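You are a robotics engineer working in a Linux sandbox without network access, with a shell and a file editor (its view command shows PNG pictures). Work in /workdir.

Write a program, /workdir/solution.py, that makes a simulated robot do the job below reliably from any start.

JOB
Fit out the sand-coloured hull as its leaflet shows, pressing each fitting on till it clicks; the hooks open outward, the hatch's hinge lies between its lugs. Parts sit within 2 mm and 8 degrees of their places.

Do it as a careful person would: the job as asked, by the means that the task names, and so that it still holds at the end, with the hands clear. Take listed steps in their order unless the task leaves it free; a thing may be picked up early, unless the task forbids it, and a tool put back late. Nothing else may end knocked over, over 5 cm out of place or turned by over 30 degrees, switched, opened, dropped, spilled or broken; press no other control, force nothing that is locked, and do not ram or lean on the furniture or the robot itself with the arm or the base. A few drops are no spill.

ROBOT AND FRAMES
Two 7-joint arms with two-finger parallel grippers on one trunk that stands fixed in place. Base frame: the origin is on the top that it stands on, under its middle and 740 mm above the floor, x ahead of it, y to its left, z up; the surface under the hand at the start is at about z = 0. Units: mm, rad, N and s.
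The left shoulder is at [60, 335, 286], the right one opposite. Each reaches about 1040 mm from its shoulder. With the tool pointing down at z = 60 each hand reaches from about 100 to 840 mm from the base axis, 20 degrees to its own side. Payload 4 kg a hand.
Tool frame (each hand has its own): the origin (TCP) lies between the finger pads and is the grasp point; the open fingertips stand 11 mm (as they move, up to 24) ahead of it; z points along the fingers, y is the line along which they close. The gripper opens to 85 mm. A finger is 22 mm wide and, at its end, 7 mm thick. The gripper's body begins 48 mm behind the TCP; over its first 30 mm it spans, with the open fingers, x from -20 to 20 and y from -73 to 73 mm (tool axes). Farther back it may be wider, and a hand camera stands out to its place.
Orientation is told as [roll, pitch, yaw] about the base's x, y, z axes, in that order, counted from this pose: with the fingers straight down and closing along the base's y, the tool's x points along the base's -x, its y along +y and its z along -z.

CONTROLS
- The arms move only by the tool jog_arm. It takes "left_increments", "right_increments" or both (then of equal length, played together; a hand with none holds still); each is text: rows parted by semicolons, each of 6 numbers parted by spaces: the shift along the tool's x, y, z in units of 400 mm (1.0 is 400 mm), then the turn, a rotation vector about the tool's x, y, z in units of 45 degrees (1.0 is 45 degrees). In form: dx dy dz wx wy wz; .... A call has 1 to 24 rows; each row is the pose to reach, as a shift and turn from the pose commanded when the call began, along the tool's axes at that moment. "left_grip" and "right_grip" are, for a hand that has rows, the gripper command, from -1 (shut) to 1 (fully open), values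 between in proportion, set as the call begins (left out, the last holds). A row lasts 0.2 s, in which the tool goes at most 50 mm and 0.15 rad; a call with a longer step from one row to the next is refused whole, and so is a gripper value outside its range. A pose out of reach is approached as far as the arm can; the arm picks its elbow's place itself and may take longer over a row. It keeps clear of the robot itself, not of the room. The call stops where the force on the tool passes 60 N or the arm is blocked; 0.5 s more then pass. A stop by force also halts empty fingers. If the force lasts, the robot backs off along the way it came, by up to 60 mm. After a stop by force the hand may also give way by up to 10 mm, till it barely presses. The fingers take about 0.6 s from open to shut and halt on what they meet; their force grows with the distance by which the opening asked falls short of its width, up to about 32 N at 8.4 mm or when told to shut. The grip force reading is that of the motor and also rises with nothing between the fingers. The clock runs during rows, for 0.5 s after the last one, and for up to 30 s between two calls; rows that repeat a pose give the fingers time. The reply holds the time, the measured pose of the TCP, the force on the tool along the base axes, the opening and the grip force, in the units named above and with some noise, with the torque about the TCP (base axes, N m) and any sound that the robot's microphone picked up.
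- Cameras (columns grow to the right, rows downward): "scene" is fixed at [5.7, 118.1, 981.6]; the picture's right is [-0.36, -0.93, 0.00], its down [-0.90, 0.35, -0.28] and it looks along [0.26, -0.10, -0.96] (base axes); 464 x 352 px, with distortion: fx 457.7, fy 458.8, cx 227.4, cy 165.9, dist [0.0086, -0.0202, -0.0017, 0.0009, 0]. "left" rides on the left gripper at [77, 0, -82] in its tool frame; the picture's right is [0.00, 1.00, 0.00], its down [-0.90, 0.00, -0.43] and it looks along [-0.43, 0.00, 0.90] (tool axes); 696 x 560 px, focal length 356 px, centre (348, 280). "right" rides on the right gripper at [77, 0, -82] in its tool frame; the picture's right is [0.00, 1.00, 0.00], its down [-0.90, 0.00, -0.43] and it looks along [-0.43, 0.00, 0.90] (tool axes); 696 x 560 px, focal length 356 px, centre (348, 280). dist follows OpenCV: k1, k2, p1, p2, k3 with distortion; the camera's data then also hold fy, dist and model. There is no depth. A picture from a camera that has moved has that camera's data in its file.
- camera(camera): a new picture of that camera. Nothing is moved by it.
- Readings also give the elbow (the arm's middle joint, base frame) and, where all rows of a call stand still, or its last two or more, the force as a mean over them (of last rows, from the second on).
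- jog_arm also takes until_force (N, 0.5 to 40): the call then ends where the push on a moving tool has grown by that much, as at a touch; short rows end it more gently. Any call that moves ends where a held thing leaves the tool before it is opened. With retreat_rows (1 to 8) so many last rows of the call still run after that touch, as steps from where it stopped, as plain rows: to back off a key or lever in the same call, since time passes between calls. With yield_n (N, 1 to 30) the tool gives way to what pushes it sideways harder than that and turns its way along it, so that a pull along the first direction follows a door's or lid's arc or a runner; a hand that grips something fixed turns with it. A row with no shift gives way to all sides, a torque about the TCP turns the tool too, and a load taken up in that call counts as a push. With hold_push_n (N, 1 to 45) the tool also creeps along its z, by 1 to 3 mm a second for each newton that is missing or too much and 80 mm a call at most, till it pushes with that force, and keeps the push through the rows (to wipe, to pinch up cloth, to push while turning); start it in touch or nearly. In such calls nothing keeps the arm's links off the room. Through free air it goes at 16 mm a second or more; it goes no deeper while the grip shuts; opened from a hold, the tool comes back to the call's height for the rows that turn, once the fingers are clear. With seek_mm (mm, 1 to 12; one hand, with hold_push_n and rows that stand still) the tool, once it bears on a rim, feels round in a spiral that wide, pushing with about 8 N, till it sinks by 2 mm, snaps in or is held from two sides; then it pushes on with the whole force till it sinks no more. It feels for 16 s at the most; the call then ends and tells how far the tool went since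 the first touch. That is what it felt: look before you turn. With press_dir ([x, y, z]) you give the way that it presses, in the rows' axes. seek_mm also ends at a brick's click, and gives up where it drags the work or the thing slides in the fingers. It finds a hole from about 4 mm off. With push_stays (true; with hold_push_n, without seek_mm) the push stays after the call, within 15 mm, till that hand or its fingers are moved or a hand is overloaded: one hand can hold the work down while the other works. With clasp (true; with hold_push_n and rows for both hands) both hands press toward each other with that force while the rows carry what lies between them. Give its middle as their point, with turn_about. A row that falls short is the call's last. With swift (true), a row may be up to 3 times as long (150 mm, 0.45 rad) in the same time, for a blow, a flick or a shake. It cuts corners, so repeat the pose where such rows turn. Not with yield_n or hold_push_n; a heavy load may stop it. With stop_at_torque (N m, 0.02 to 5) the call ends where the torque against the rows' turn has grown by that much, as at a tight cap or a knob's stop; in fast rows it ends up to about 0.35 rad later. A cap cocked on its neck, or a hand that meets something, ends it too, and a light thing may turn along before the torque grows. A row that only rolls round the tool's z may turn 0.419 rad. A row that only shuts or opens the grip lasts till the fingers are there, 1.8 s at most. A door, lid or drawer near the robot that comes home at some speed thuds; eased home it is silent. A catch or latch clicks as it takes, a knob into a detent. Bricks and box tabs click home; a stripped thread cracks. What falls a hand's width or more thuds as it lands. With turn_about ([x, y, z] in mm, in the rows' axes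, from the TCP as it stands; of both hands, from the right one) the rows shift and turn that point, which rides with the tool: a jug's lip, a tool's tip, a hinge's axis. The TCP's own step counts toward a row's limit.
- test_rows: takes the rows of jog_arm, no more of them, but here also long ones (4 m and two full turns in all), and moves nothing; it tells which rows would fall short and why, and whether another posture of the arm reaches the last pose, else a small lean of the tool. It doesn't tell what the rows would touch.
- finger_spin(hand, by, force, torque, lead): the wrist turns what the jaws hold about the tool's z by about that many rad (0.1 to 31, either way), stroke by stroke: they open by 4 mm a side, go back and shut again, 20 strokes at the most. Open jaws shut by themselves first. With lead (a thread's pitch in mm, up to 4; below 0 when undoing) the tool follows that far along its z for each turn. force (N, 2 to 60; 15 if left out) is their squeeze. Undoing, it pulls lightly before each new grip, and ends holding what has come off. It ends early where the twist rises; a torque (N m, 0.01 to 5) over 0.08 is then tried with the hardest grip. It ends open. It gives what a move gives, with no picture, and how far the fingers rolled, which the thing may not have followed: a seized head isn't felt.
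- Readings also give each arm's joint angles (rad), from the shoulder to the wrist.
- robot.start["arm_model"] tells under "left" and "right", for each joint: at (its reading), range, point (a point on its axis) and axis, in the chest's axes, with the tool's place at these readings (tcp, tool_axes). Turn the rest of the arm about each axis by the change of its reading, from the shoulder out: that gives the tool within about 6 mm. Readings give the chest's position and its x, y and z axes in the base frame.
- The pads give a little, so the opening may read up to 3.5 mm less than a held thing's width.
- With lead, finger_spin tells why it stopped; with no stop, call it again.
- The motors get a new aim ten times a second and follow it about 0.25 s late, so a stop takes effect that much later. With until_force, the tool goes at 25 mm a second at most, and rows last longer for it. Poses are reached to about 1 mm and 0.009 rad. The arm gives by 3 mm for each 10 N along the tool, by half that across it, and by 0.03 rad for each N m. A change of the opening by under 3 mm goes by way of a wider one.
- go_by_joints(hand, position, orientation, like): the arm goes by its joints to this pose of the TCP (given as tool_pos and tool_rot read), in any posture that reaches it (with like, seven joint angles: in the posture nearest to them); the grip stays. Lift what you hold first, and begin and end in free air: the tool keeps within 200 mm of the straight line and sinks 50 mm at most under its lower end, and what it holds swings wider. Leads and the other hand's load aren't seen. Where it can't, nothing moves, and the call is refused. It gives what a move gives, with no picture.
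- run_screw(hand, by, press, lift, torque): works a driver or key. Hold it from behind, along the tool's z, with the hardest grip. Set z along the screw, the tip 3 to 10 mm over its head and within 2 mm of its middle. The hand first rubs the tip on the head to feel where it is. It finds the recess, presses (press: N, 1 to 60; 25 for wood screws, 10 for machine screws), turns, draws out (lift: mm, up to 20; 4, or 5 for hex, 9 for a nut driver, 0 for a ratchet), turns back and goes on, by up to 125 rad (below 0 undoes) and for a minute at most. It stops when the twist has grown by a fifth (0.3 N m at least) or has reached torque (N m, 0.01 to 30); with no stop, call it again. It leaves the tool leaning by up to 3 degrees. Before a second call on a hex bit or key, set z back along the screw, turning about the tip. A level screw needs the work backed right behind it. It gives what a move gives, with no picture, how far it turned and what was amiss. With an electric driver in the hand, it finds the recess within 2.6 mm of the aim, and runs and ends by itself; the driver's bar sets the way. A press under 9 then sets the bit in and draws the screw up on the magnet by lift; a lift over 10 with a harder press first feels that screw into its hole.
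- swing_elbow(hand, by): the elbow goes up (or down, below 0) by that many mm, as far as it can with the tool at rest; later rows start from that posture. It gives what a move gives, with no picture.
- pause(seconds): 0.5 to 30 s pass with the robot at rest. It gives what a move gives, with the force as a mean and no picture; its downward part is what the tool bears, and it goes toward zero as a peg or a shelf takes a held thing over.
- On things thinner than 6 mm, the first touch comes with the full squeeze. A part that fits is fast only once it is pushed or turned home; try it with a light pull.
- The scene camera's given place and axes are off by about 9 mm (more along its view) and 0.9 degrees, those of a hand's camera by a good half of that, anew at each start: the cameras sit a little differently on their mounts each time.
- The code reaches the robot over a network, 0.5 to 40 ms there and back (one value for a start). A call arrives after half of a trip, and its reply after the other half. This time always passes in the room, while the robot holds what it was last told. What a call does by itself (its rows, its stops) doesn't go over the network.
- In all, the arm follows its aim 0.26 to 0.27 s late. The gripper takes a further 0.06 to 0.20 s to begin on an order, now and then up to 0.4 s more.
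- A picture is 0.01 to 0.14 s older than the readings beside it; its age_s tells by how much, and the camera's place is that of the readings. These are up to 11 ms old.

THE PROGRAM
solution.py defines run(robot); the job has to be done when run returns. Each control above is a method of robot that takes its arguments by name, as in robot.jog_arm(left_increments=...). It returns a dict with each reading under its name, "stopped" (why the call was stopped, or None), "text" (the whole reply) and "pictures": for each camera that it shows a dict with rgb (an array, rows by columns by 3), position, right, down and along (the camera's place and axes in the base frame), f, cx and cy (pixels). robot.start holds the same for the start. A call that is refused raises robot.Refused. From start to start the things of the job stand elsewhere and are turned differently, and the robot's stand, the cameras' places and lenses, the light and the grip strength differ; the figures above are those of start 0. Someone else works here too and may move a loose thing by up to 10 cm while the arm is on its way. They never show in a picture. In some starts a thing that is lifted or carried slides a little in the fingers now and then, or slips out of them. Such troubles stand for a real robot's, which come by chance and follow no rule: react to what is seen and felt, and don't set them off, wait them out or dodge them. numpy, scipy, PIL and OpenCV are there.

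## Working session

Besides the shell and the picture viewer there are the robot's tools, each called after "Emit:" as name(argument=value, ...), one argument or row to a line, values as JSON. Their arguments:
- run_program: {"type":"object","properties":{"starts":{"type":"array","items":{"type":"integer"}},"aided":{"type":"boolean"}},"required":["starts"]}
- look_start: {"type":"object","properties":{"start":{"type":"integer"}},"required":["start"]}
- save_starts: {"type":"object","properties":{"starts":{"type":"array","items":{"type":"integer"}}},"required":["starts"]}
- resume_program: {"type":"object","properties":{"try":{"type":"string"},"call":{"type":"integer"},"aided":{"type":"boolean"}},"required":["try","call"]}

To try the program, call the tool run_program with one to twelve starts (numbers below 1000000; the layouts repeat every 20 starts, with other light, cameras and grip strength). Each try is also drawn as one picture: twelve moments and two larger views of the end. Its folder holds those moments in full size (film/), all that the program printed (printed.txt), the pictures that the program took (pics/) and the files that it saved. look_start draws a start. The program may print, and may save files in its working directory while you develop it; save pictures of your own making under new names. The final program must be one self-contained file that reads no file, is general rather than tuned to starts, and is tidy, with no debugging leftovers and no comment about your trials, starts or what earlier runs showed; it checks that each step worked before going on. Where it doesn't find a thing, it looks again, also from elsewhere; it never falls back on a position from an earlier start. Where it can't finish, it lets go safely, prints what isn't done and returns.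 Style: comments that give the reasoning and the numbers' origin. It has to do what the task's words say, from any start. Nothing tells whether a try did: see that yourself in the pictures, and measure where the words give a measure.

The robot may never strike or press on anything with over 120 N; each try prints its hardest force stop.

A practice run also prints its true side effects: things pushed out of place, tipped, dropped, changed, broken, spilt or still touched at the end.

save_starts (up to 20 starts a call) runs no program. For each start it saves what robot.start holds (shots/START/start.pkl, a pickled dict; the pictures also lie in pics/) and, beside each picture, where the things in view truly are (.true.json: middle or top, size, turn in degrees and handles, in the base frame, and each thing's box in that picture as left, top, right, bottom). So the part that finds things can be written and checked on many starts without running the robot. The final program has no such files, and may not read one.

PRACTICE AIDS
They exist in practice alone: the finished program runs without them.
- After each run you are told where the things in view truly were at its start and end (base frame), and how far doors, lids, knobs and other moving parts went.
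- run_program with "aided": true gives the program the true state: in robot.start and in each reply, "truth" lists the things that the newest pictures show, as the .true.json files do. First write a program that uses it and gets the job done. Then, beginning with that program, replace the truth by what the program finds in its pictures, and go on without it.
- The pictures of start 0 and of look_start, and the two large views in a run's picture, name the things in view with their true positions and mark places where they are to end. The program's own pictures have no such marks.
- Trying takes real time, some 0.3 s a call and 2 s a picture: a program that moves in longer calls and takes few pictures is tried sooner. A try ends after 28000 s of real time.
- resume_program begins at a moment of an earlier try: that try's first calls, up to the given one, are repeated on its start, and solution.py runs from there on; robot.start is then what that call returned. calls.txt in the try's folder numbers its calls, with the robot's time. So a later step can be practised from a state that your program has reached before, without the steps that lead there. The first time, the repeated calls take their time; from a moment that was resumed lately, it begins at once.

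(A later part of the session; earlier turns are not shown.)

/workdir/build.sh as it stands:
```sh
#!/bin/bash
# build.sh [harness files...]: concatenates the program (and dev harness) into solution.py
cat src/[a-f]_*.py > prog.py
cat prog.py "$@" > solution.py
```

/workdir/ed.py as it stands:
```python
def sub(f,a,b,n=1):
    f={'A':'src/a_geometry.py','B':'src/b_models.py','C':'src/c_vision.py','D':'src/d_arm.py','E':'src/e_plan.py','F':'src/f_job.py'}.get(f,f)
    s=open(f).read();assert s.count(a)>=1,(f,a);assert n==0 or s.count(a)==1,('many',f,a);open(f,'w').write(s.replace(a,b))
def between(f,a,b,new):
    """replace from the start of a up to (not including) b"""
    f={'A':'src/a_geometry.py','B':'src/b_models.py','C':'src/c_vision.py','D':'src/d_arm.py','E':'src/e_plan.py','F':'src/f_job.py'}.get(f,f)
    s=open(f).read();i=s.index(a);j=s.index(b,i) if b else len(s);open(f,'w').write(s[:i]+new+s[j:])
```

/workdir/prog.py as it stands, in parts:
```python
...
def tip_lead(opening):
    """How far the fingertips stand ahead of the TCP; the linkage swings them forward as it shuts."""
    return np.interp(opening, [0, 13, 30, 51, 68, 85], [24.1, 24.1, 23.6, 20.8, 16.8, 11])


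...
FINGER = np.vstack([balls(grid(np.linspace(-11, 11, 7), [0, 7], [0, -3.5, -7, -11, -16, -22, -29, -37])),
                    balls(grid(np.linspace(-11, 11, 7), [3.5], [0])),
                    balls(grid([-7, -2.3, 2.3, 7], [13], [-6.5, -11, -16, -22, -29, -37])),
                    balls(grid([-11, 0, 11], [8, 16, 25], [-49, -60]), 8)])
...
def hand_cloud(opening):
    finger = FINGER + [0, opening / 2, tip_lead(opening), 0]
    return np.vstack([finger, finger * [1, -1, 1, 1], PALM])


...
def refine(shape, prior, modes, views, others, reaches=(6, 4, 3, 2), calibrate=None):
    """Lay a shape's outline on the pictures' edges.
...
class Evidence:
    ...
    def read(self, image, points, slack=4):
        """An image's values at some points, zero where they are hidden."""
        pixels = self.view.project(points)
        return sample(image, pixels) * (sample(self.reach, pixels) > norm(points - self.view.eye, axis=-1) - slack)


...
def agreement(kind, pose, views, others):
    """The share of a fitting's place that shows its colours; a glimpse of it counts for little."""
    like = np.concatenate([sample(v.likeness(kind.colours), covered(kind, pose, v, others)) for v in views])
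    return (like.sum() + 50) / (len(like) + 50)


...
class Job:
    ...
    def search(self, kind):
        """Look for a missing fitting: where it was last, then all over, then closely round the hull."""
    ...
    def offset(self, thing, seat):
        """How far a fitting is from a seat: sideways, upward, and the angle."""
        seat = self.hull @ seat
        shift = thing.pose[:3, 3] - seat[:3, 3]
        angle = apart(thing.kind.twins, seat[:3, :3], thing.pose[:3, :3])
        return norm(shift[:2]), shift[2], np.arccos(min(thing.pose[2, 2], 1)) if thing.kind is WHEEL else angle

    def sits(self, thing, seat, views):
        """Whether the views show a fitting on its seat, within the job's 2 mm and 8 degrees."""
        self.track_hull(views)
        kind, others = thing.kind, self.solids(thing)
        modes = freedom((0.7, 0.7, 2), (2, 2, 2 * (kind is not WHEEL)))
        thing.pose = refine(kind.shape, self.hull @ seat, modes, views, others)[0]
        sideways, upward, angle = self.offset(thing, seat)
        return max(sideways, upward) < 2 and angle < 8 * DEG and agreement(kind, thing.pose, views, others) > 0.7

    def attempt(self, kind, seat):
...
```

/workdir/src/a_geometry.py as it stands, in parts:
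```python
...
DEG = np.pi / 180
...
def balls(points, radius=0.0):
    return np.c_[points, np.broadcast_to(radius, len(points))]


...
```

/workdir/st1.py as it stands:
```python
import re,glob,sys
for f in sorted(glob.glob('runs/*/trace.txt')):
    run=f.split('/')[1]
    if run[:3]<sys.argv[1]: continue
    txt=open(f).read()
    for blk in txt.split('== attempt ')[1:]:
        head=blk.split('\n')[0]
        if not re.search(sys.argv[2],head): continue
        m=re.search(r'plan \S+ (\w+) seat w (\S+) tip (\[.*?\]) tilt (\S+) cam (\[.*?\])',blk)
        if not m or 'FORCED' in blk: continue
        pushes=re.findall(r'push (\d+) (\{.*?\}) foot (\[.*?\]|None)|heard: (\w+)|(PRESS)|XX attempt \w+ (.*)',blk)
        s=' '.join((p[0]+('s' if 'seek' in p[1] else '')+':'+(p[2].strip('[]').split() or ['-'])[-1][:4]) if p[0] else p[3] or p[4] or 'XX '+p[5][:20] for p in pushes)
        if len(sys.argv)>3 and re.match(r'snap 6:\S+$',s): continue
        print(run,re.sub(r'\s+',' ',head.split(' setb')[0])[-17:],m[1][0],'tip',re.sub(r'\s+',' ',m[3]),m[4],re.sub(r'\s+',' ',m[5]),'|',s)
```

```bash
cd /workdir; python3 - <<'E'
from ed import *
sub('F','''        thing.pose = refine(kind.shape, self.hull @ seat, modes, views, others)[0]
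        sideways, upward, angle = self.offset(thing, seat)
        return max(sideways, upward) < 2 and angle < 8 * DEG and agreement(kind, thing.pose, views, others) > 0.7
''','''        thing.pose, matched = refine(kind.shape, self.hull @ seat, modes, views, others)
        sideways, upward, angle = self.offset(thing, seat)
        # Edges and colours can give one each.  A single view has to be the more convincing.
        seen = matched + agreement(kind, thing.pose, views, others) > (1.1 if len(views) > 1 else 1.4)
        return seen and max(sideways, upward) < 2 and angle < 8 * DEG
''')
sub('B','''    finger = FINGER + [0, opening / 2, tip_lead(opening), 0]
    return''','''    tip = np.array([0, opening / 2, tip_lead(opening)])
    coupler = np.linspace(tip + [0, 26, -51], [0, 58, -68], 5)  # the link from its knuckle to the body
    finger = np.vstack([FINGER + [*tip, 0], balls(coupler - 7 * X, 8), balls(coupler + 7 * X, 8)])
    return''')
E
./build.sh harness.py; cat src/a_geometry.py | head -60; (python3 sim.py 1 0 0 1 2 3 4 5 6 7 8 9 > v/s0.txt & python3 sim.py 1 0 10 11 12 13 14 15 16 17 18 19 > v/s1.txt; wait); cat v/s0.txt v/s1.txt
```

```text
"""Fit out the sand-coloured hull as its leaflet shows.

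Everything is modelled as a few convex solids.  The same solids are matched to
the hand cameras' pictures to find poses, and are kept clear of when grasps and
paths are planned.  Each fitting goes round one loop until it is seen on its
place and was heard to click: look, pick up, measure it in the fingers, press
it on, look again.  A fitting that lies badly, was moved or fell is simply met
again by the next look.

Units are mm, rad, N and s.  A pose is a 4 x 4 matrix.
"""
import contextlib
import functools
import itertools
import re
from dataclasses import dataclass

import cv2
import numpy as np
from scipy import ndimage, stats
from scipy.spatial import ConvexHull
from scipy.spatial.transform import Rotation

# ------------------------------------------------------------------- geometry

X, Y, Z = np.eye(3)
DEG = np.pi / 180
norm = np.linalg.norm
inverse = np.linalg.inv


def unit(v):
    return v / (norm(v, axis=-1, keepdims=True) + 1e-12)


def ramp(value, zero, one):
    """A soft threshold: 0 at `zero`, rising to 1 at `one`."""
    return np.clip((value - zero) / (one - zero), 0, 1)


def turn(vector):
    return Rotation.from_rotvec(vector).as_matrix()


def frame(position=(0, 0, 0), axes=np.eye(3)):
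    pose = np.eye(4)
    pose[:3, :3], pose[:3, 3] = axes, position
    return pose


def apply(pose, points):
    return np.asarray(points, float) @ pose[:3, :3].T + pose[:3, 3]


def nudged(pose, step):
    """The pose shifted by step[:3] and turned about its own origin by step[3:]."""
    return frame(pose[:3, 3] + step[:3], turn(step[3:]) @ pose[:3, :3])


def difference(pose, origin):
0 10 41s 243 ['r', 'l'] 
1 10 26s 235 ['l'] 
2 10 24s 240 ['l'] 
3 10 26s 241 ['l'] 
4 10 35s 246 ['r', 'l'] 
5 10 35s 260 ['r', 'l'] 
6 10 26s 242 ['l'] 
7 10 20s 250 ['l'] 
8 10 23s 242 ['l'] 
9 10 21s 236 ['l'] 
10 10 75s 270 ['l', 'r'] 
11 10 23s 266 ['l'] picks 3
12 10 34s 250 ['r', 'l'] 
13 10 33s 239 ['l'] 
14 10 29s 238 ['l'] 
15 10 22s 244 ['l'] 
16 10 25s 246 ['l'] 
17 10 28s 239 ['l'] 
18 10 22s 271 ['r', 'l'] picks 2
19 10 27s 238 ['l'] 
```

Emit:
run_program(
  starts=[101,102,103,110,111,118],
  aided=true,
)

```text
start 101: the program ran to its end; ended at 850 s after 484 calls; force stops 0; side effects: none; picture: runs/025_start101/film.png
truly, at the start (base frame, mm): large mud flap middle [297.0, 349.0, 27.0], turned -91.0 degrees; large mud flap middle [296.0, 313.0, 27.0], turned -91.0 degrees; large mud flap middle [295.0, 277.0, 27.0], turned -91.0 degrees; large mud flap middle [295.0, 241.0, 27.0], turned -91.0 degrees; large tow hook middle [294.0, 202.0, 26.0], turned -91.0 degrees; large tow hook middle [302.0, 99.0, 19.0], turned 76.0 degrees; large spare wheel middle [233.0, 100.0, 7.0], turned -26.0 degrees; large armour plate middle [242.0, -69.0, 5.0], turned 102.0 degrees; large hatch cover middle [210.0, 219.0, 6.0], turned 172.0 degrees; large stowage box middle [272.0, 19.0, 11.0], turned 97.0 degrees; large sand-coloured hull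 middle [415.0, 115.0, 36.0], turned -90.0 degrees; leaflet middle [608.0, 89.0, 133.0], turned -92.0 degrees; fittings rack middle [295.0, 259.0, 8.0], turned -91.0 degrees; road wheel middle [409.0, -218.0, 10.0], turned -90.0 degrees; road wheel middle [337.0, -218.0, 10.0], turned -90.0 degrees; toothed drive wheel middle [481.0, -218.0, 10.0], turned -90.0 degrees
truly, at the end (base frame, mm): large mud flap middle [364.0, 267.0, 35.0], turned -90.0 degrees; large mud flap middle [468.0, 266.0, 35.0], turned -90.0 degrees; large mud flap middle [362.0, -47.0, 35.0], turned -90.0 degrees; large mud flap middle [466.0, -48.0, 35.0], turned 90.0 degrees; large tow hook middle [398.0, -49.0, 43.0], turned -90.0 degrees; large tow hook middle [430.0, -49.0, 43.0], turned -90.0 degrees; large spare wheel middle [414.0, -10.0, 59.0], turned 19.0 degrees; large armour plate middle [415.0, 90.0, 57.0], turned 90.0 degrees; large hatch cover middle [415.0, 177.0, 58.0], turned -90.0 degrees; large stowage box middle [416.0, 272.0, 41.0], turned 90.0 degrees
All ten fittings have clicked on and sit in their places.

start 102: the program ran to its end; ended at 919 s after 509 calls; force stops 0; side effects: none; picture: runs/025_start102/film.png
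truly, at the start (base frame, mm): large mud flap middle [290.0, 340.0, 27.0], turned -100.0 degrees; large mud flap middle [284.0, 305.0, 27.0], turned -100.0 degrees; large mud flap middle [278.0, 269.0, 27.0], turned -100.0 degrees; large mud flap middle [272.0, 234.0, 27.0], turned -100.0 degrees; large tow hook middle [288.0, 66.0, 19.0], turned 8.0 degrees; large tow hook middle [260.0, 159.0, 26.0], turned -100.0 degrees; large spare wheel middle [366.0, 374.0, 7.0], turned -98.0 degrees; large armour plate middle [223.0, 1.0, 5.0], turned -28.0 degrees; large hatch cover middle [300.0, 4.0, 6.0], turned -63.0 degrees; large stowage box middle [269.0, -99.0, 11.0], turned 145.0 degrees; large sand-coloured hull middle [415.0, 115.0, 36.0], turned -90.0 degrees; fittings rack middle [275.0, 251.0, 8.0], turned -100.0 degrees; leaflet middle [608.0, 153.0, 133.0], turned -91.0 degrees; road wheel middle [409.0, -218.0, 10.0], turned -90.0 degrees; road wheel middle [337.0, -218.0, 10.0], turned -90.0 degrees; toothed drive wheel middle [481.0, -218.0, 10.0], turned -90.0 degrees
truly, at the end (base frame, mm): large mud flap middle [364.0, 267.0, 35.0], turned -90.0 degrees; large mud flap middle [468.0, 267.0, 35.0], turned -89.0 degrees; large mud flap middle [363.0, -46.0, 35.0], turned 89.0 degrees; large mud flap middle [467.0, -47.0, 35.0], turned -90.0 degrees; large tow hook middle [431.0, -48.0, 43.0], turned -90.0 degrees; large tow hook middle [399.0, -48.0, 43.0], turned -90.0 degrees; large spare wheel middle [415.0, -10.0, 59.0], turned -84.0 degrees; large armour plate middle [415.0, 90.0, 57.0], turned 90.0 degrees; large hatch cover middle [416.0, 177.0, 58.0], turned -90.0 degrees; large stowage box middle [416.0, 272.0, 41.0], turned -91.0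 degrees
All ten fittings have clicked on and sit in their places.

start 103: the program ran to its end; ended at 847 s after 479 calls; force stops 0; side effects: none; picture: runs/025_start103/film.png
truly, at the start (base frame, mm): large mud flap middle [272.0, 302.0, 27.0], turned -92.0 degrees; large mud flap middle [271.0, 266.0, 27.0], turned -92.0 degrees; large mud flap middle [270.0, 230.0, 27.0], turned -92.0 degrees; large mud flap middle [269.0, 194.0, 27.0], turned -92.0 degrees; large tow hook middle [285.0, 143.0, 24.0], turned 144.0 degrees; large tow hook middle [218.0, 16.0, 19.0], turned 51.0 degrees; large spare wheel middle [295.0, 50.0, 7.0], turned -10.0 degrees; large armour plate middle [177.0, -172.0, 5.0], turned 57.0 degrees; large hatch cover middle [390.0, -196.0, 6.0], turned 86.0 degrees; large stowage box middle [142.0, 112.0, 11.0], turned -92.0 degrees; large sand-coloured hull middle [415.0, 65.0, 36.0], turned -90.0 degrees; leaflet middle [635.0, -2.0, 133.0], turned -88.0 degrees; fittings rack middle [269.0, 212.0, 8.0], turned -92.0 degrees; road wheel middle [409.0, -268.0, 10.0], turned -90.0 degrees; road wheel middle [337.0, -268.0, 10.0], turned -90.0 degrees; toothed drive wheel middle [481.0, -268.0, 10.0], turned -90.0 degrees
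truly, at the end (base frame, mm): large mud flap middle [364.0, 217.0, 35.0], turned -90.0 degrees; large mud flap middle [468.0, 216.0, 35.0], turned -91.0 degrees; large mud flap middle [363.0, -97.0, 35.0], turned -90.0 degrees; large mud flap middle [467.0, -98.0, 35.0], turned -90.0 degrees; large tow hook middle [399.0, -99.0, 43.0], turned -90.0 degrees; large tow hook middle [431.0, -99.0, 43.0], turned -90.0 degrees; large spare wheel middle [415.0, -60.0, 59.0], turned -30.0 degrees; large armour plate middle [415.0, 40.0, 57.0], turned 90.0 degrees; large hatch cover middle [416.0, 127.0, 58.0], turned -91.0 degrees; large stowage box middle [416.0, 222.0, 41.0], turned -90.0 degrees
All ten fittings have clicked on and sit in their places.

start 110: the program ran to its end; ended at 1200 s after 608 calls; force stops 0; side effects: none; picture: runs/025_start110/film.png
truly, at the start (base frame, mm): large mud flap middle [260.0, 514.0, 27.0], turned -86.0 degrees; large mud flap middle [263.0, 478.0, 27.0], turned -86.0 degrees; large mud flap middle [266.0, 442.0, 27.0], turned -86.0 degrees; large mud flap middle [268.0, 406.0, 27.0], turned -86.0 degrees; large tow hook middle [271.0, 367.0, 26.0], turned -86.0 degrees; large tow hook middle [298.0, 215.0, 19.0], turned -162.0 degrees; large armour plate middle [51.0, 128.0, 5.0], turned -156.0 degrees; large hatch cover middle [242.0, 204.0, 6.0], turned 155.0 degrees; large stowage box middle [149.0, 175.0, 11.0], turned 173.0 degrees; road wheel middle [409.0, -68.0, 10.0], turned -90.0 degrees; road wheel middle [337.0, -68.0, 10.0], turned -90.0 degrees; toothed drive wheel middle [481.0, -68.0, 10.0], turned -90.0 degrees; road wheel middle [265.0, -68.0, 10.0], turned -90.0 degrees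; road wheel middle [409.0, -140.0, 10.0], turned -90.0 degrees; road wheel middle [337.0, -140.0, 10.0], turned -90.0 degrees; idler wheel middle [481.0, -140.0, 10.0], turned -90.0 degrees
truly, at the end (base frame, mm): large mud flap middle [363.0, 417.0, 35.0], turned -90.0 degrees; large mud flap middle [467.0, 418.0, 35.0], turned 89.0 degrees; large mud flap middle [363.0, 103.0, 35.0], turned -90.0 degrees; large mud flap middle [467.0, 104.0, 35.0], turned 92.0 degrees; large tow hook middle [399.0, 102.0, 43.0], turned -90.0 degrees; large tow hook middle [431.0, 102.0, 43.0], turned -90.0 degrees; large spare wheel middle [415.0, 140.0, 59.0], turned -72.0 degrees; large armour plate middle [415.0, 240.0, 57.0], turned 90.0 degrees; large hatch cover middle [414.0, 327.0, 58.0], turned -89.0 degrees; large stowage box middle [415.0, 422.0, 41.0], turned 90.0 degrees
All ten fittings have clicked on and sit in their places.

start 111: the program ran to its end; ended at 1307 s after 701 calls; force stops 0; side effects: none; picture: runs/025_start111/film.png
truly, at the start (base frame, mm): large mud flap middle [290.0, 319.0, 27.0], turned -92.0 degrees; large mud flap middle [288.0, 283.0, 27.0], turned -92.0 degrees; large mud flap middle [287.0, 247.0, 27.0], turned -92.0 degrees; large mud flap middle [286.0, 211.0, 27.0], turned -92.0 degrees; large tow hook middle [238.0, 66.0, 19.0], turned 38.0 degrees; large tow hook middle [238.0, 133.0, 5.0], turned 117.0 degrees; large spare wheel middle [216.0, -11.0, 7.0], turned 40.0 degrees; large armour plate middle [289.0, -122.0, 5.0], turned -35.0 degrees; large hatch cover middle [161.0, 61.0, 6.0], turned -24.0 degrees; large stowage box middle [202.0, -86.0, 11.0], turned 44.0 degrees; fittings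 rack middle [286.0, 229.0, 8.0], turned -92.0 degrees; large sand-coloured hull middle [415.0, 65.0, 36.0], turned -90.0 degrees; leaflet middle [617.0, 107.0, 133.0], turned -84.0 degrees; road wheel middle [409.0, -268.0, 10.0], turned -90.0 degrees; road wheel middle [337.0, -268.0, 10.0], turned -90.0 degrees
truly, at the end (base frame, mm): large mud flap middle [362.0, 217.0, 35.0], turned -90.0 degrees; large mud flap middle [466.0, 217.0, 35.0], turned 89.0 degrees; large mud flap middle [363.0, -97.0, 35.0], turned -90.0 degrees; large mud flap middle [467.0, -97.0, 35.0], turned -90.0 degrees; large tow hook middle [431.0, -98.0, 43.0], turned -90.0 degrees; large tow hook middle [399.0, -98.0, 43.0], turned -90.0 degrees; large spare wheel middle [415.0, -60.0, 59.0], turned 39.0 degrees; large armour plate middle [415.0, 40.0, 57.0], turned -90.0 degrees; large hatch cover middle [415.0, 127.0, 58.0], turned -90.0 degrees; large stowage box middle [414.0, 222.0, 41.0], turned 90.0 degrees
All ten fittings have clicked on and sit in their places.

start 118: the program ran to its end; ended at 1209 s after 665 calls; force stops 0; side effects: none; picture: runs/025_start118/film.png
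truly, at the start (base frame, mm): large mud flap middle [260.0, 284.0, 27.0], turned -83.0 degrees; large mud flap middle [264.0, 249.0, 27.0], turned -83.0 degrees; large mud flap middle [269.0, 213.0, 27.0], turned -83.0 degrees; large mud flap middle [273.0, 177.0, 27.0], turned -83.0 degrees; large tow hook middle [278.0, 138.0, 26.0], turned -83.0 degrees; large tow hook middle [315.0, 75.0, 7.0], turned 27.0 degrees; large spare wheel middle [193.0, 113.0, 7.0], turned 140.0 degrees; large armour plate middle [333.0, -180.0, 5.0], turned -1.0 degrees; large hatch cover middle [168.0, 190.0, 6.0], turned -162.0 degrees; large stowage box middle [256.0, -143.0, 11.0], turned -84.0 degrees; large sand-coloured hull middle [415.0, 65.0, 36.0], turned -90.0 degrees; leaflet middle [624.0, 83.0, 133.0], turned -91.0 degrees; fittings rack middle [271.0, 195.0, 8.0], turned -83.0 degrees; road wheel middle [409.0, -268.0, 10.0], turned -90.0 degrees; road wheel middle [337.0, -268.0, 10.0], turned -90.0 degrees; toothed drive wheel middle [481.0, -268.0, 10.0], turned -90.0 degrees
truly, at the end (base frame, mm): large mud flap middle [362.0, 216.0, 35.0], turned -90.0 degrees; large mud flap middle [466.0, 217.0, 35.0], turned 90.0 degrees; large mud flap middle [364.0, -98.0, 35.0], turned -90.0 degrees; large mud flap middle [468.0, -97.0, 35.0], turned -90.0 degrees; large tow hook middle [400.0, -99.0, 43.0], turned -90.0 degrees; large tow hook middle [432.0, -99.0, 43.0], turned -90.0 degrees; large spare wheel middle [416.0, -60.0, 59.0], turned 128.0 degrees; large armour plate middle [415.0, 40.0, 57.0], turned 90.0 degrees; large hatch cover middle [415.0, 127.0, 58.0], turned -89.0 degrees; large stowage box middle [414.0, 222.0, 41.0], turned 90.0 degrees
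All ten fittings have clicked on and sit in their places.
```

```bash
cd /workdir; for s in 101 102 103 110 111 118; do echo == $s; grep "END\|XX\|!!\|PRESS\|SEARCH\|pop\|DOWN\|DRAG\|sits False\|thud\|out of reach" runs/025_start$s/trace.txt | cut -c1-170; done; python3 st1.py 025 '.' | tail -20
```

```text
== 101
[317]    >> jog_arm heard: pop
[319]    PRESS mud flap
[403]    >> jog_arm heard: pop
[405]    PRESS mud flap
[484] END real 763 sim 850.2 ['snap', 'snap', 'snap', 'snap', 'snap', 'snap', 'snap', 'pop', 'snap', 'snap', 'snap', 'pop', 'snap', 'snap'] {'go_by_joints': 349, 'pause':
== 102
[137] XX attempt Setback it is no longer where it was
[147]    SEARCH spare wheel [366.56 373.64   8.42]
[367]    >> jog_arm heard: pop
[369]    PRESS mud flap
[409]    >> jog_arm heard: pop
[411]    PRESS mud flap
[509] END real 845 sim 918.9 ['snap', 'snap', 'snap', 'snap', 'snap', 'snap', 'snap', 'pop', 'snap', 'snap', 'pop', 'snap', 'snap', 'snap'] {'go_by_joints': 374, 'pause':
== 103
[324]    >> jog_arm heard: pop
[326]    PRESS mud flap
[479] END real 783 sim 846.9 ['snap', 'snap', 'snap', 'snap', 'snap', 'snap', 'snap', 'pop', 'snap', 'snap', 'snap', 'snap'] {'go_by_joints': 346, 'pause': 62, 'camera': 
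== 110
[48] !! refused go_by_joints it found no way there; nothing moved {'hand': 'left', 'position': [-13.205905647775687, 144.34166518983645, 371.1724338452333], 'like': [-2.5
[48] !! refused go_by_joints it found no way there; nothing moved {'hand': 'left', 'position': [-0.12373901271163845, 141.8270689612559, 371.7], 'like': [-2.5610608054754
[62] !! refused go_by_joints it found no way there; nothing moved {'hand': 'left', 'position': [586.6107499971647, 266.5016247969935, 667.069524785672], 'like': [0.12, 0.
[62] XX attempt Blocked it found no way there; nothing moved
[75] !! refused go_by_joints it found no way there; nothing moved {'hand': 'left', 'position': [-18.609257024773598, 157.55355956124782, 263.57730838509804], 'like': [-2.
[91] !! refused go_by_joints it found no way there; nothing moved {'hand': 'left', 'position': [586.6107499971647, 266.5016247969935, 667.069524785672], 'like': [0.12, 0.
[91] XX attempt Blocked it found no way there; nothing moved
[494]    >> jog_arm heard: pop
[496]    PRESS mud flap
[574]    >> jog_arm heard: pop
[576]    PRESS mud flap
[603] END real 1149 sim 1200.3 ['snap', 'snap', 'snap', 'snap', 'snap', 'snap', 'snap', 'snap', 'pop', 'snap', 'snap', 'snap', 'pop', 'snap'] {'go_by_joints': 543, 'pause
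== 111
[65] XX attempt Dropped it slipped out of the fingers
[77]    SEARCH armour plate [ 288.4  -121.     18.47]
[224] XX attempt Dropped it slipped out of the fingers
[235]    SEARCH stowage box [257.07  98.51  49.62]
[335] plan 1.6s left DOWN [218.9  18.3   6.6] z[ 0.5  -0.86 -0.07] x[-0.87 -0.5   0.  ] w 21 tip [ 4.   2.5 27.5] tilt 4/4 cam [ 0.5 -0.9 -0.1] spare 14 8 cost 0.16 0.19 
[363] plan 1.5s left DOWN [221.6  -1.9   0. ] z[0. 0. 1.] x[0.87 0.5  0.  ] w 21 tip [ 4.  -2.1 21.4] tilt 45/50 cam [ 0.3 -0.6 -0.8] spare 14 8 cost 0.39 0.07 q3 -0.7 0.
[405] XX attempt Dropped it slipped out of the fingers
[416]    SEARCH tow hook [272.47 -28.05  53.76]
[501]    >> jog_arm heard: pop
[503]    PRESS mud flap
[529] XX attempt Dropped it slipped out of the fingers
[541]    SEARCH mud flap [287.18 246.61  26.77]
[627]    >> jog_arm heard: pop
[629]    PRESS mud flap
[701] END real 1175 sim 1306.8 ['snap', 'snap', 'snap', 'snap', 'snap', 'snap', 'snap', 'pop', 'snap', 'snap', 'snap', 'pop', 'snap', 'snap'] {'go_by_joints': 540, 'pause
== 118
[144]    >> jog_arm heard: pop
[145]    PRESS hatch cover
[145] XX attempt Blocked the fingers cannot get at its top
[164]    PRESS hatch cover
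[254]    PRESS stowage box
[271] plan 2.5s right DOWN [237.8 -59.4   6.6] z[-0.5   0.86 -0.07] x[-0.87 -0.5   0.  ] w 38 tip [-0.  -2.5 19. ] tilt 9/4 cam [0.9 0.5 0. ] spare 7 8 cost 0.69 0.22 q3 
[303] plan 0.7s right DOWN [228.4 -43.1   0. ] z[0. 0. 1.] x[-0.87 -0.5   0.  ] w 21 tip [ 4.   3.2 18.5] tilt 44/50 cam [ 0.3 -0.6 -0.8] spare 14 8 cost 0.42 0.08 q3 -1.
[315] !! refused go_by_joints it found no way there; nothing moved {'hand': 'right', 'position': [235.53912542496042, -63.29018176898185, 76.6], 'like': [0.20745726722321
[315] XX attempt Blocked it found no way there; nothing moved
[316] !! refused go_by_joints it found no way there; nothing moved {'hand': 'right', 'position': [225.01794053280474, -23.89067523574651, 62.022507527279274], 'like': [1.
[340] plan 1.4s right DOWN [221.6 -46.9   0. ] z[0. 0. 1.] x[0.87 0.5  0.  ] w 21 tip [ 4.   1.7 21.1] tilt 44/50 cam [ 0.3 -0.6  0.8] spare 14 8 cost 0.31 0.29 q3 -0.35 
[351] !! refused go_by_joints it found no way there; nothing moved {'hand': 'right', 'position': [215.19618800038253, -28.230192317209927, 107.0], 'like': [0.924294423817
[351] XX attempt Blocked it found no way there; nothing moved
[352] !! refused go_by_joints it found no way there; nothing moved {'hand': 'right', 'position': [215.19618800038253, -28.230192317209927, 104.25504390742861], 'like': [0
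[377] plan 0.8s right DOWN [221.6 -43.1   0. ] z[0. 0. 1.] x[ 0.87 -0.5   0.  ] w 21 tip [ 4.   2.5 21.7] tilt 44/50 cam [-0.3 -0.6  0.8] spare 14 8 cost 0.32 0.21 q3 -0.
[631]    >> jog_arm heard: pop
[633]    PRESS mud flap
[661] END real 1119 sim 1209.1 ['snap', 'snap', 'pop', 'snap', 'snap', 'snap', 'snap', 'snap', 'snap', 'snap', 'snap', 'snap', 'pop', 'snap'] {'go_by_joints': 523, 'pause
025_start111 [ 0. 157.57 30. ] l tip [ 0. 0. 17.5] 0/0 [ 0. 1. -0.] | XX it slipped out of th
025_start111 [ 0. 157.57 30. ] l tip [ 0. 0. 17.] 0/0 [-0. -1. 0.] | snap 6:29.8
025_start111 16. -160.05 24. ] l tip [-0.7 0. 27.5] 1/0 [ 0. 1. -0.] | snap 6:24.5
025_start111 16. -160.05 24. ] l tip [-0.7 0. 27.5] 1/0 [ 0. 1. -0.] | XX it slipped out of th
025_start111 16. -160.05 24. ] l tip [-1.1 0. 27.4] 48/20 [ 0. 0.9 -0.3] | snap 6:24.6
025_start111  52. -161.6 16. ] l tip [-6. 0. 16.5] 1/0 [ 0. -1. 0.] | snap 6:16.1 pop PRESS snap 6:None
025_start111 -52. -161.6 16. ] l tip [-4.9 0. 15.7] 11/10 [-0. 1. 0.2] | XX it slipped out of th
025_start111 -52. -161.6 16. ] l tip [-2.2 0. 19.9] 5/20 [-0. 0.9 0.3] | snap 6:14.1
025_start111 [ 52. 152.6 16. ] l tip [-5.1 0. 17.2] 11/10 [ 0. 1. -0.2] | snap 6:16.6 pop PRESS snap 6:None
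025_start111 [-52. 152.6 16. ] l tip [ 0. 1.4 32.1] 10/10 [ 1. 0. -0.2] | 6:22.5 6:22.6 6:22.4 snap 10s:16.0
025_start118 [ 0. -24.52 52. ] l tip [0. 0. 4.5] 0/0 [-0. -1. 0.] | snap 6:52.9
025_start118  [ 0. 57.51 52. ] r tip [0. 0. 2.5] 0/0 [-0. 1. -0.] | snap 6:52.1 pop PRESS XX the fingers cannot g
025_start118  0. -124.62 52. ] r tip [0. 0. 1.5] 0/0 [ 0. -1. 0.] | snap 6:53.4
025_start118 [ 0. 157.57 30. ] r tip [ 1.1 0. 17.1] 10/10 [-0. -1. -0.2] | 6:31.2 14:30.8 PRESS snap 6:None
025_start118 16. -160.05 24. ] l tip [-0.7 0. 24. ] 1/0 [-0. 1. -0.] | snap 6:25.3
025_start118 16. -160.05 24. ] l tip [-0.7 0. 27.5] 0/0 [-0. 1. -0.] | snap 6:24.4
025_start118  52. -161.6 16. ] l tip [-6. 0. 16.5] 0/0 [ 0. -1. 0.] | snap 6:16.1
025_start118 -52. -161.6 16. ] l tip [-4.9 0. 15.7] 10/10 [-0. 1. 0.2] | snap 6:15.3
025_start118 [ 52. 152.6 16. ] l tip [-5.1 0. 17.2] 9/10 [ 0. 1. -0.2] | snap 6:16.6
025_start118 [-52. 152.6 16. ] l tip [ 7.2 0. 20.1] 20/20 [-0. -0.9 -0.3] | snap 6:15.7 pop PRESS snap 6:None
```

View /workdir/runs/025_start111/film.png

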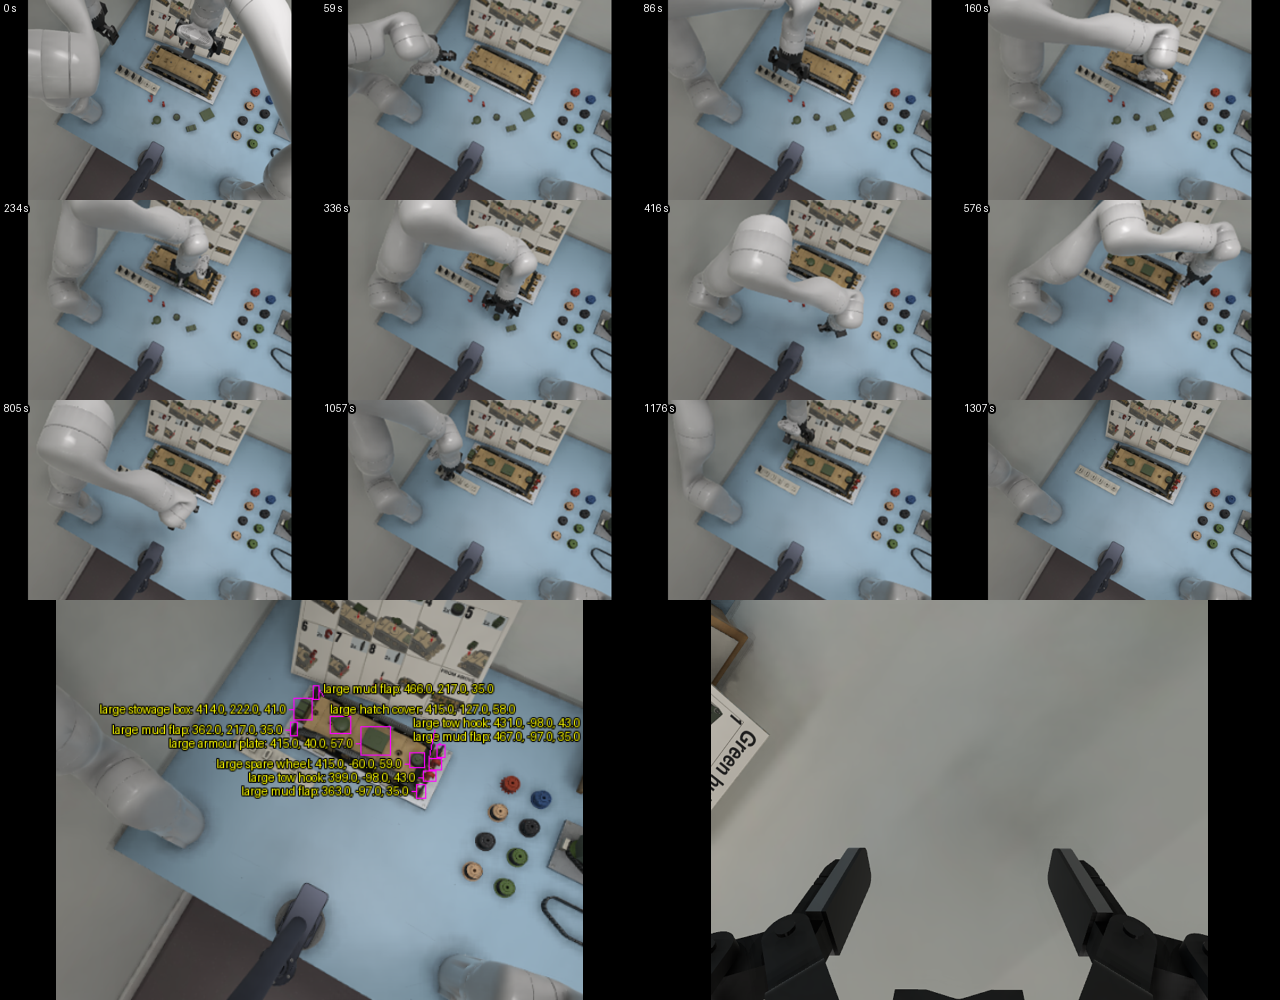

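```bash
cd /workdir; grep "!!" runs/025_start110/trace.txt runs/025_start118/trace.txt | sed 's/\(\.[0-9][0-9]\)[0-9]*/\1/g' | cut -c1-330; awk -v a=40 -v b=135 '{n=substr($1,2)+0; if(n>=a&&n<=b)print}' runs/025_start110/trace.txt | grep -v '!!' | cut -c1-170; cat > jj.sh <<'E'
#!/bin/bash
python3 - "$@" <<'PY'
import sys,re
run,a,b=sys.argv[1],int(sys.argv[2]),int(sys.argv[3]);hand=sys.argv[4]
for blk in re.split(r'\n(?=#\d+ )','\n'+open(f'runs/{run}/replies.txt').read()):
    m=re.match(r'#(\d+) (\w+) (.*)',blk)
    if not m or not a<=int(m[1])<=b or m[2] in('camera','pause'): continue
    g=lambda k:(re.search(hand+'[_ ]'+k+r': (.*)',blk) or [0,''])[1]
    print(m[1],m[2],re.search('left|right',m[3])[0],'t',re.search(r'time_s: (.*)',blk)[1],g('tool_pos'),g('joint angles'),g('elbow'))
PY
E
chmod +x jj.sh; ./jj.sh 025_start110 44 100 left;  ./jj.sh 025_start118 310 320 right; ./jj.sh 025_start118 347 356 right
```

```text
runs/025_start110/trace.txt:[48] !! refused go_by_joints it found no way there; nothing moved {'hand': 'left', 'position': [-13.20, 144.34, 371.17], 'like': [-2.51, -0.21, 0.89, 1.91, 0.50, 1.82, 1.50], 'orientation': [0.45, -0.34, -1.35]}
runs/025_start110/trace.txt:[48] !! refused go_by_joints it found no way there; nothing moved {'hand': 'left', 'position': [-0.12, 141.82, 371.7], 'like': [-2.56, -0.29, 0.89, 1.89, 0.48, 1.84, 0.56], 'orientation': [4.16e-16, -0.48, -0.28]}
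runs/025_start110/trace.txt:[62] !! refused go_by_joints it found no way there; nothing moved {'hand': 'left', 'position': [586.61, 266.50, 667.06], 'like': [0.12, 0.0, 0.0, 1.1, 0.0, 1.1, -1.05], 'orientation': [0.87, 0.40, -2.01]}
runs/025_start110/trace.txt:[75] !! refused go_by_joints it found no way there; nothing moved {'hand': 'left', 'position': [-18.60, 157.55, 263.57], 'like': [-2.36, -0.27, 1.09, 2.18, 0.48, 1.45, 1.51], 'orientation': [0.35, -0.20, -1.43]}
runs/025_start110/trace.txt:[91] !! refused go_by_joints it found no way there; nothing moved {'hand': 'left', 'position': [586.61, 266.50, 667.06], 'like': [0.12, 0.0, 0.0, 1.1, 0.0, 1.1, -0.54], 'orientation': [0.61, 0.76, -2.46]}
runs/025_start118/trace.txt:[315] !! refused go_by_joints it found no way there; nothing moved {'hand': 'right', 'position': [235.53, -63.29, 76.6], 'like': [0.20, 0.75, 0.0, 2.36, -1.25, 0.87, -0.00], 'orientation': [-0.03, -0.86, 2.11]}
runs/025_start118/trace.txt:[316] !! refused go_by_joints it found no way there; nothing moved {'hand': 'right', 'position': [225.01, -23.89, 62.02], 'like': [1.26, 1.03, 0.0, 1.39, 0.21, 1.55, 0.21], 'orientation': [-0.03, -0.86, -1.54]}
runs/025_start118/trace.txt:[351] !! refused go_by_joints it found no way there; nothing moved {'hand': 'right', 'position': [215.19, -28.23, 107.0], 'like': [0.92, 1.19, -1.1, 1.62, 0.95, 1.97, 2.88], 'orientation': [0.00, 0.88, 2.09]}
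runs/025_start118/trace.txt:[352] !! refused go_by_joints it found no way there; nothing moved {'hand': 'right', 'position': [215.19, -28.23, 104.25], 'like': [0.92, 1.19, -1.1, 1.62, 0.95, 1.97, 2.87], 'orientation': [0.00, 0.88, 2.09]}
[44] study [8, 9, 10, 11, 12, 13, 14, 15] 38.0s hull [415.08 264.4   -0.11] -0.02 rack [266.8 424. ] n 10
[44]     + armour plate [ 50.4 127.2   4.9] err [-0.6 -0.8 -0.1] yaw 24/-156 tilt 0/0
[44]     + stowage box [148.9 175.1  11.3] err [-0.1  0.1  0.3] yaw -8/173 tilt 0/0
[44]     + hatch cover [241.6 204.2   5.8] err [-0.3  0.1 -0.2] yaw 155/155 tilt 0/0
[44]     + spare wheel [242.  576.    7.2] err [ 0.  -0.   0.2] yaw -4/29 tilt 0/0
[44]     + mud flap [268.4 406.1  27.1] err [0.4 0.1 0.1] yaw 94/-86 tilt 0/0
[44]     + tow hook [271.3 366.7  27.1] err [ 0.3 -0.3  1.1] yaw -86/-86 tilt 1/0
[44]     + mud flap [259.9 513.7  27.1] err [-0.1 -0.3  0.1] yaw 95/-86 tilt 0/0
[44]     + tow hook [297.9 214.6  19.1] err [-0.1 -0.4  0.1] yaw -163/-162 tilt 0/0
[44]     + mud flap [262.8 477.9  27.2] err [-0.2 -0.1  0.2] yaw 94/-86 tilt 0/0
[44]     + mud flap [265.6 442.   27.1] err [-0.4 -0.   0.1] yaw 93/-86 tilt 1/0
[44] == attempt armour plate [  0.   -24.52  52.  ] setbacks 0 t 92.2
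[61] study [16, 17] 1.8s hull [413.52 264.86  -0.11] -0.36 rack [266.6 424.4] n 10
[61]     + armour plate [ 50.8 127.8   4.9] err [-0.2 -0.2 -0.1] yaw 24/-156 tilt 0/0
[61] plan 5.0s right seat w 44 tip [0.1 0.  4.9] tilt 10/10 cam [-0.  -1.  -0.2] spare 14 8 cost 0.13 0.17 q3 -0.35 0.0
[62] XX attempt Blocked it found no way there; nothing moved
[71] study [18, 19] 0.6s hull [415.1  264.49  -0.11] 0.05 rack [266.6 424.1] n 10
[71]    reviewed [ 0.08  0.14  0.    0.   -0.    0.05]
[71] == attempt armour plate [  0.   -24.52  52.  ] setbacks 1 t 218.0
[90] study [20, 21, 22] 3.6s hull [413.67 265.21  -0.11] -0.13 rack [266.7 424.7] n 10
[90]     + armour plate [ 50.8 127.7   5. ] err [-0.2 -0.3 -0. ] yaw 24/-156 tilt 0/0
[90] plan 2.0s right seat w 44 tip [0.1 0.  4.9] tilt 10/10 cam [-0.  -1.  -0.2] spare 14 8 cost 0.12 0.17 q3 -0.35 0.0
[91] XX attempt Blocked it found no way there; nothing moved
[106] study [23, 24] 0.8s hull [415.3  264.36  -0.11] -0.00 rack [266.9 424.6] n 10
[106]    reviewed [ 0.28  0.01  0.    0.    0.   -0.  ]
[106] == attempt armour plate [  0.   -24.52  52.  ] setbacks 2 t 318.1
[130] study [25, 26, 27] 2.1s hull [414.91 264.42  -0.11] -0.14 rack [267.1 424.8] n 10
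[130]     + armour plate [ 51.1 127.7   5. ] err [ 0.1 -0.3  0. ] yaw 24/-156 tilt 0/0
[130] plan 0.8s right seat w 44 tip [-0.   0.   4.4] tilt 10/10 cam [0.  1.  0.2] spare 14 8 cost 0.15 0.21 q3 -0.35 0.0
45 go_by_joints left t 115.5 [74.2, 105.1, 92.1] [1.025, 0.401, -0.005, 2.407, -0.578, 0.649, -1.511] [150.3, 191.5, 674.6]
48 go_by_joints left t 130.1 [74.0, 105.1, 371.7] [1.016, -0.106, -0.012, 1.831, -0.34, 1.641, -2.016] [41.7, 371.9, 704.0]
49 go_by_joints left t 151.1 [219.2, 202.1, 300.4] [0.522, -0.065, 0.201, 2.009, -0.229, 1.457, -1.96] [42.5, 348.9, 706.8]
50 go_by_joints left t 153.1 [499.4, 329.1, 468.8] [-0.035, -0.117, 0.026, 1.627, -0.101, 1.037, -1.878] [12.2, 333.1, 702.5]
51 go_by_joints left t 154.2 [465.8, 420.6, 424.3] [-0.15, -0.086, 0.15, 1.669, -0.122, 1.11, -1.904] [26.7, 330.8, 706.4]
52 go_by_joints left t 155.3 [415.2, 391.7, 336.6] [-0.148, -0.049, 0.159, 1.85, -0.171, 1.115, -1.775] [38.1, 330.3, 704.2]
53 go_by_joints left t 156.9 [307.7, 528.9, 314.9] [-0.555, -0.108, 0.3, 1.97, -0.201, 1.112, -1.798] [18.2, 313.6, 703.9]
54 go_by_joints left t 158.1 [272.2, 486.1, 266.7] [-0.433, -0.091, 0.454, 2.108, -0.225, 1.119, -1.859] [28.9, 321.4, 704.0]
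55 go_by_joints left t 159.7 [232.4, 310.5, 293.7] [-0.403, -0.257, 0.257, 2.243, -0.401, 1.377, -1.571] [-39.7, 293.4, 694.5]
56 go_by_joints left t 162.7 [69.3, 471.9, 222.0] [-1.312, 0.063, 0.653, 2.251, -0.208, 1.307, -1.248] [61.7, 362.5, 705.0]
57 go_by_joints left t 163.6 [73.9, 465.3, 219.8] [-1.391, 0.136, 0.723, 2.267, -0.278, 1.351, -1.232] [65.7, 389.5, 700.9]
58 go_by_joints left t 168.0 [-37.7, 183.6, 148.7] [-2.841, 0.326, 1.049, 2.379, 0.052, 0.88, -1.0] [-76.4, 361.4, 682.8]
59 go_by_joints left t 169.4 [-9.6, 155.1, 120.9] [-2.873, 0.489, 1.166, 2.477, -0.031, 0.649, -0.956] [-138.7, 374.6, 655.2]
62 jog_arm left t 184.0 [-11.3, 155.3, 249.7] [-2.046, 0.255, 1.981, 2.239, 0.215, 1.185, -1.056] [-2.9, 424.2, 691.1]
63 go_by_joints left t 196.4 [-72.9, 192.7, 223.0] [-1.625, 0.262, 1.915, 2.353, 0.279, 1.025, -0.588] [40.0, 442.8, 690.7]
64 go_by_joints left t 201.1 [103.4, 476.6, 214.2] [-0.471, 0.019, 0.604, 2.257, 0.119, 1.215, 0.796] [68.1, 340.7, 706.6]
65 go_by_joints left t 205.0 [402.9, 323.4, 267.9] [0.232, -0.038, -0.108, 2.136, 0.489, 0.857, 1.881] [46.9, 339.1, 707.1]
66 go_by_joints left t 206.4 [387.3, 230.5, 188.1] [0.48, 0.117, -0.03, 2.236, 0.426, 0.621, 1.958] [105.4, 311.4, 702.3]
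69 go_by_joints left t 217.0 [417.8, 267.6, 188.1] [-0.073, 0.325, 0.023, 1.946, -0.377, 0.99, -1.072] [194.7, 343.4, 683.8]
72 go_by_joints left t 222.7 [71.6, 104.0, 91.7] [1.054, 0.414, -0.009, 2.379, -0.532, 0.672, -1.499] [147.9, 184.4, 670.5]
75 go_by_joints left t 234.0 [72.6, 103.4, 264.2] [1.068, 0.01, 0.012, 2.089, -0.339, 1.307, -1.834] [66.9, 328.2, 706.9]
76 go_by_joints left t 236.9 [71.1, 137.3, 253.4] [1.126, -0.098, -0.066, 2.171, -0.206, 1.243, -1.799] [46.4, 370.7, 705.0]
77 go_by_joints left t 243.9 [41.3, 479.2, 215.5] [-0.768, -0.005, 1.073, 2.262, -0.049, 1.222, 0.391] [56.4, 338.4, 707.4]
78 go_by_joints left t 247.0 [-31.1, 446.5, 174.4] [-1.679, 0.194, 0.468, 2.286, 0.026, 1.11, 0.843] [47.1, 411.6, 697.2]
79 go_by_joints left t 247.9 [-80.7, 483.6, 181.6] [-1.791, 0.154, 0.403, 2.218, 0.082, 1.042, 0.792] [41.7, 394.8, 700.2]
80 go_by_joints left t 249.1 [-107.9, 441.1, 156.8] [-1.95, 0.253, 0.499, 2.243, 0.045, 0.988, 0.923] [13.6, 429.3, 689.1]
81 go_by_joints left t 250.1 [-94.5, 455.1, 172.0] [-2.016, 0.195, 0.489, 2.224, -0.056, 1.049, 0.812] [18.4, 402.1, 696.7]
82 go_by_joints left t 252.1 [-307.5, 442.3, 343.6] [-2.149, 0.033, 0.689, 1.733, 0.026, 1.197, 0.904] [44.3, 340.7, 706.2]
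83 go_by_joints left t 254.9 [-301.6, 352.8, 267.0] [-2.311, 0.183, 0.496, 1.902, 0.372, 1.114, 1.641] [2.5, 385.2, 699.4]
84 go_by_joints left t 258.0 [-83.1, 182.3, 205.9] [-2.857, 0.286, 0.63, 2.178, 0.291, 1.199, 2.466] [-59.0, 357.7, 690.5]
85 go_by_joints left t 259.3 [-53.1, 165.0, 152.9] [-2.971, 0.449, 0.702, 2.267, 0.225, 0.984, 2.566] [-126.1, 355.1, 661.2]
88 go_by_joints left t 269.9 [-4.5, 161.8, 72.0] [-2.885, 0.918, 1.145, 2.428, -0.435, 0.688, -0.463] [-268.4, 410.5, 536.5]
91 jog_arm left t 282.7 [-4.4, 163.0, 249.8] [-2.445, 0.614, 1.773, 2.213, 0.024, 1.23, -0.545] [-138.4, 480.3, 629.7]
92 go_by_joints left t 293.1 [-51.3, 204.9, 215.9] [-1.965, 0.468, 1.682, 2.342, 0.113, 1.073, -0.949] [-24.8, 505.0, 660.3]
93 go_by_joints left t 294.2 [-92.6, 260.0, 209.9] [-1.799, 0.412, 1.531, 2.288, 0.07, 1.133, -1.047] [7.1, 498.1, 667.5]
94 go_by_joints left t 295.7 [-110.0, 304.0, 209.8] [-1.501, 0.36, 1.379, 2.307, 0.187, 1.112, -1.182] [63.8, 485.3, 677.1]
95 go_by_joints left t 296.8 [-113.3, 328.6, 212.8] [-1.445, 0.365, 1.272, 2.279, 0.199, 1.148, -1.075] [70.2, 487.7, 679.5]
96 go_by_joints left t 297.9 [-107.9, 400.0, 176.5] [-1.377, 0.339, 1.115, 2.293, 0.087, 1.03, -1.065] [79.7, 472.4, 681.4]
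97 go_by_joints left t 299.6 [-63.1, 479.5, 176.7] [-1.152, 0.14, 1.056, 2.304, 0.019, 0.977, -1.4] [79.7, 392.3, 698.1]
98 go_by_joints left t 300.9 [-74.7, 439.3, 166.2] [-1.086, 0.147, 1.312, 2.384, 0.017, 0.918, -1.51] [81.6, 392.5, 700.2]
99 go_by_joints left t 303.1 [163.9, 461.0, 196.4] [-0.485, 0.082, 0.822, 2.293, -0.236, 1.148, -1.581] [90.5, 355.2, 704.2]
100 go_by_joints left t 307.3 [382.1, 307.5, 247.7] [0.138, -0.103, 0.122, 2.217, -0.077, 0.716, -2.808] [17.1, 339.8, 704.1]
310 go_by_joints right t 594.0 [217.3, -29.8, 26.6] [0.925, 1.255, -0.972, 1.679, 1.042, 1.712, 2.876] [303.6, -17.9, 422.7]
311 jog_arm right t 595.2 [217.2, -29.8, 26.6] [0.927, 1.255, -0.972, 1.682, 1.045, 1.712, 2.878] [306.4, -17.3, 421.2]
312 go_by_joints right t 596.0 [217.4, -29.7, 44.8] [0.925, 1.211, -0.976, 1.688, 1.012, 1.719, 2.899] [304.0, -22.2, 436.9]
315 go_by_joints right t 598.2 [217.4, -29.7, 76.8] [0.932, 1.124, -0.956, 1.688, 0.948, 1.724, 2.948] [292.0, -31.7, 472.7]
316 jog_arm right t 599.4 [217.4, -30.0, 91.9] [0.927, 1.098, -0.972, 1.686, 0.929, 1.745, 2.96] [292.0, -36.1, 480.1]
317 jog_arm right t 603.1 [216.5, -29.9, 26.2] [0.956, 1.216, -0.904, 1.684, 1.007, 1.656, 2.911] [294.4, -16.9, 435.0]
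318 jog_arm right t 604.5 [216.9, -30.1, 27.1] [0.955, 1.215, -0.906, 1.684, 1.007, 1.658, 2.911] [294.4, -16.9, 435.0]
319 jog_arm right t 605.6 [216.8, -30.1, 27.0] [0.955, 1.215, -0.906, 1.684, 1.007, 1.658, 2.911] [294.4, -16.9, 435.0]
320 go_by_joints right t 606.5 [205.9, -11.9, 48.8] [0.988, 1.189, -0.925, 1.625, 0.969, 1.71, 2.941] [281.2, -7.4, 445.5]
347 jog_arm right t 671.9 [216.1, -27.5, 25.1] [1.26, 1.002, -0.321, 1.676, 0.651, 1.314, 0.089] [171.3, 5.6, 513.5]
348 go_by_joints right t 672.7 [216.1, -27.3, 43.3] [1.255, 0.965, -0.33, 1.681, 0.639, 1.342, 0.105] [173.0, -1.2, 528.3]
351 go_by_joints right t 675.1 [215.8, -27.4, 107.6] [1.253, 0.834, -0.332, 1.674, 0.585, 1.447, 0.182] [161.5, -37.2, 568.7]
352 jog_arm right t 676.2 [216.1, -27.8, 122.7] [1.25, 0.806, -0.339, 1.669, 0.576, 1.475, 0.197] [162.3, -44.8, 579.4]
353 jog_arm right t 681.4 [218.0, -26.8, 24.9] [1.272, 0.998, -0.295, 1.672, 0.637, 1.304, 0.108] [169.9, 3.2, 515.1]
354 jog_arm right t 682.8 [217.4, -26.7, 24.9] [1.276, 1.0, -0.295, 1.672, 0.637, 1.306, 0.105] [170.2, 5.2, 514.3]
355 jog_arm right t 684.1 [216.7, -27.4, 25.1] [1.274, 0.998, -0.295, 1.676, 0.635, 1.304, 0.105] [170.2, 5.2, 514.3]
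356 jog_arm right t 685.3 [216.7, -27.4, 25.1] [1.274, 0.998, -0.295, 1.676, 0.637, 1.304, 0.105] [170.2, 5.2, 514.3]
```

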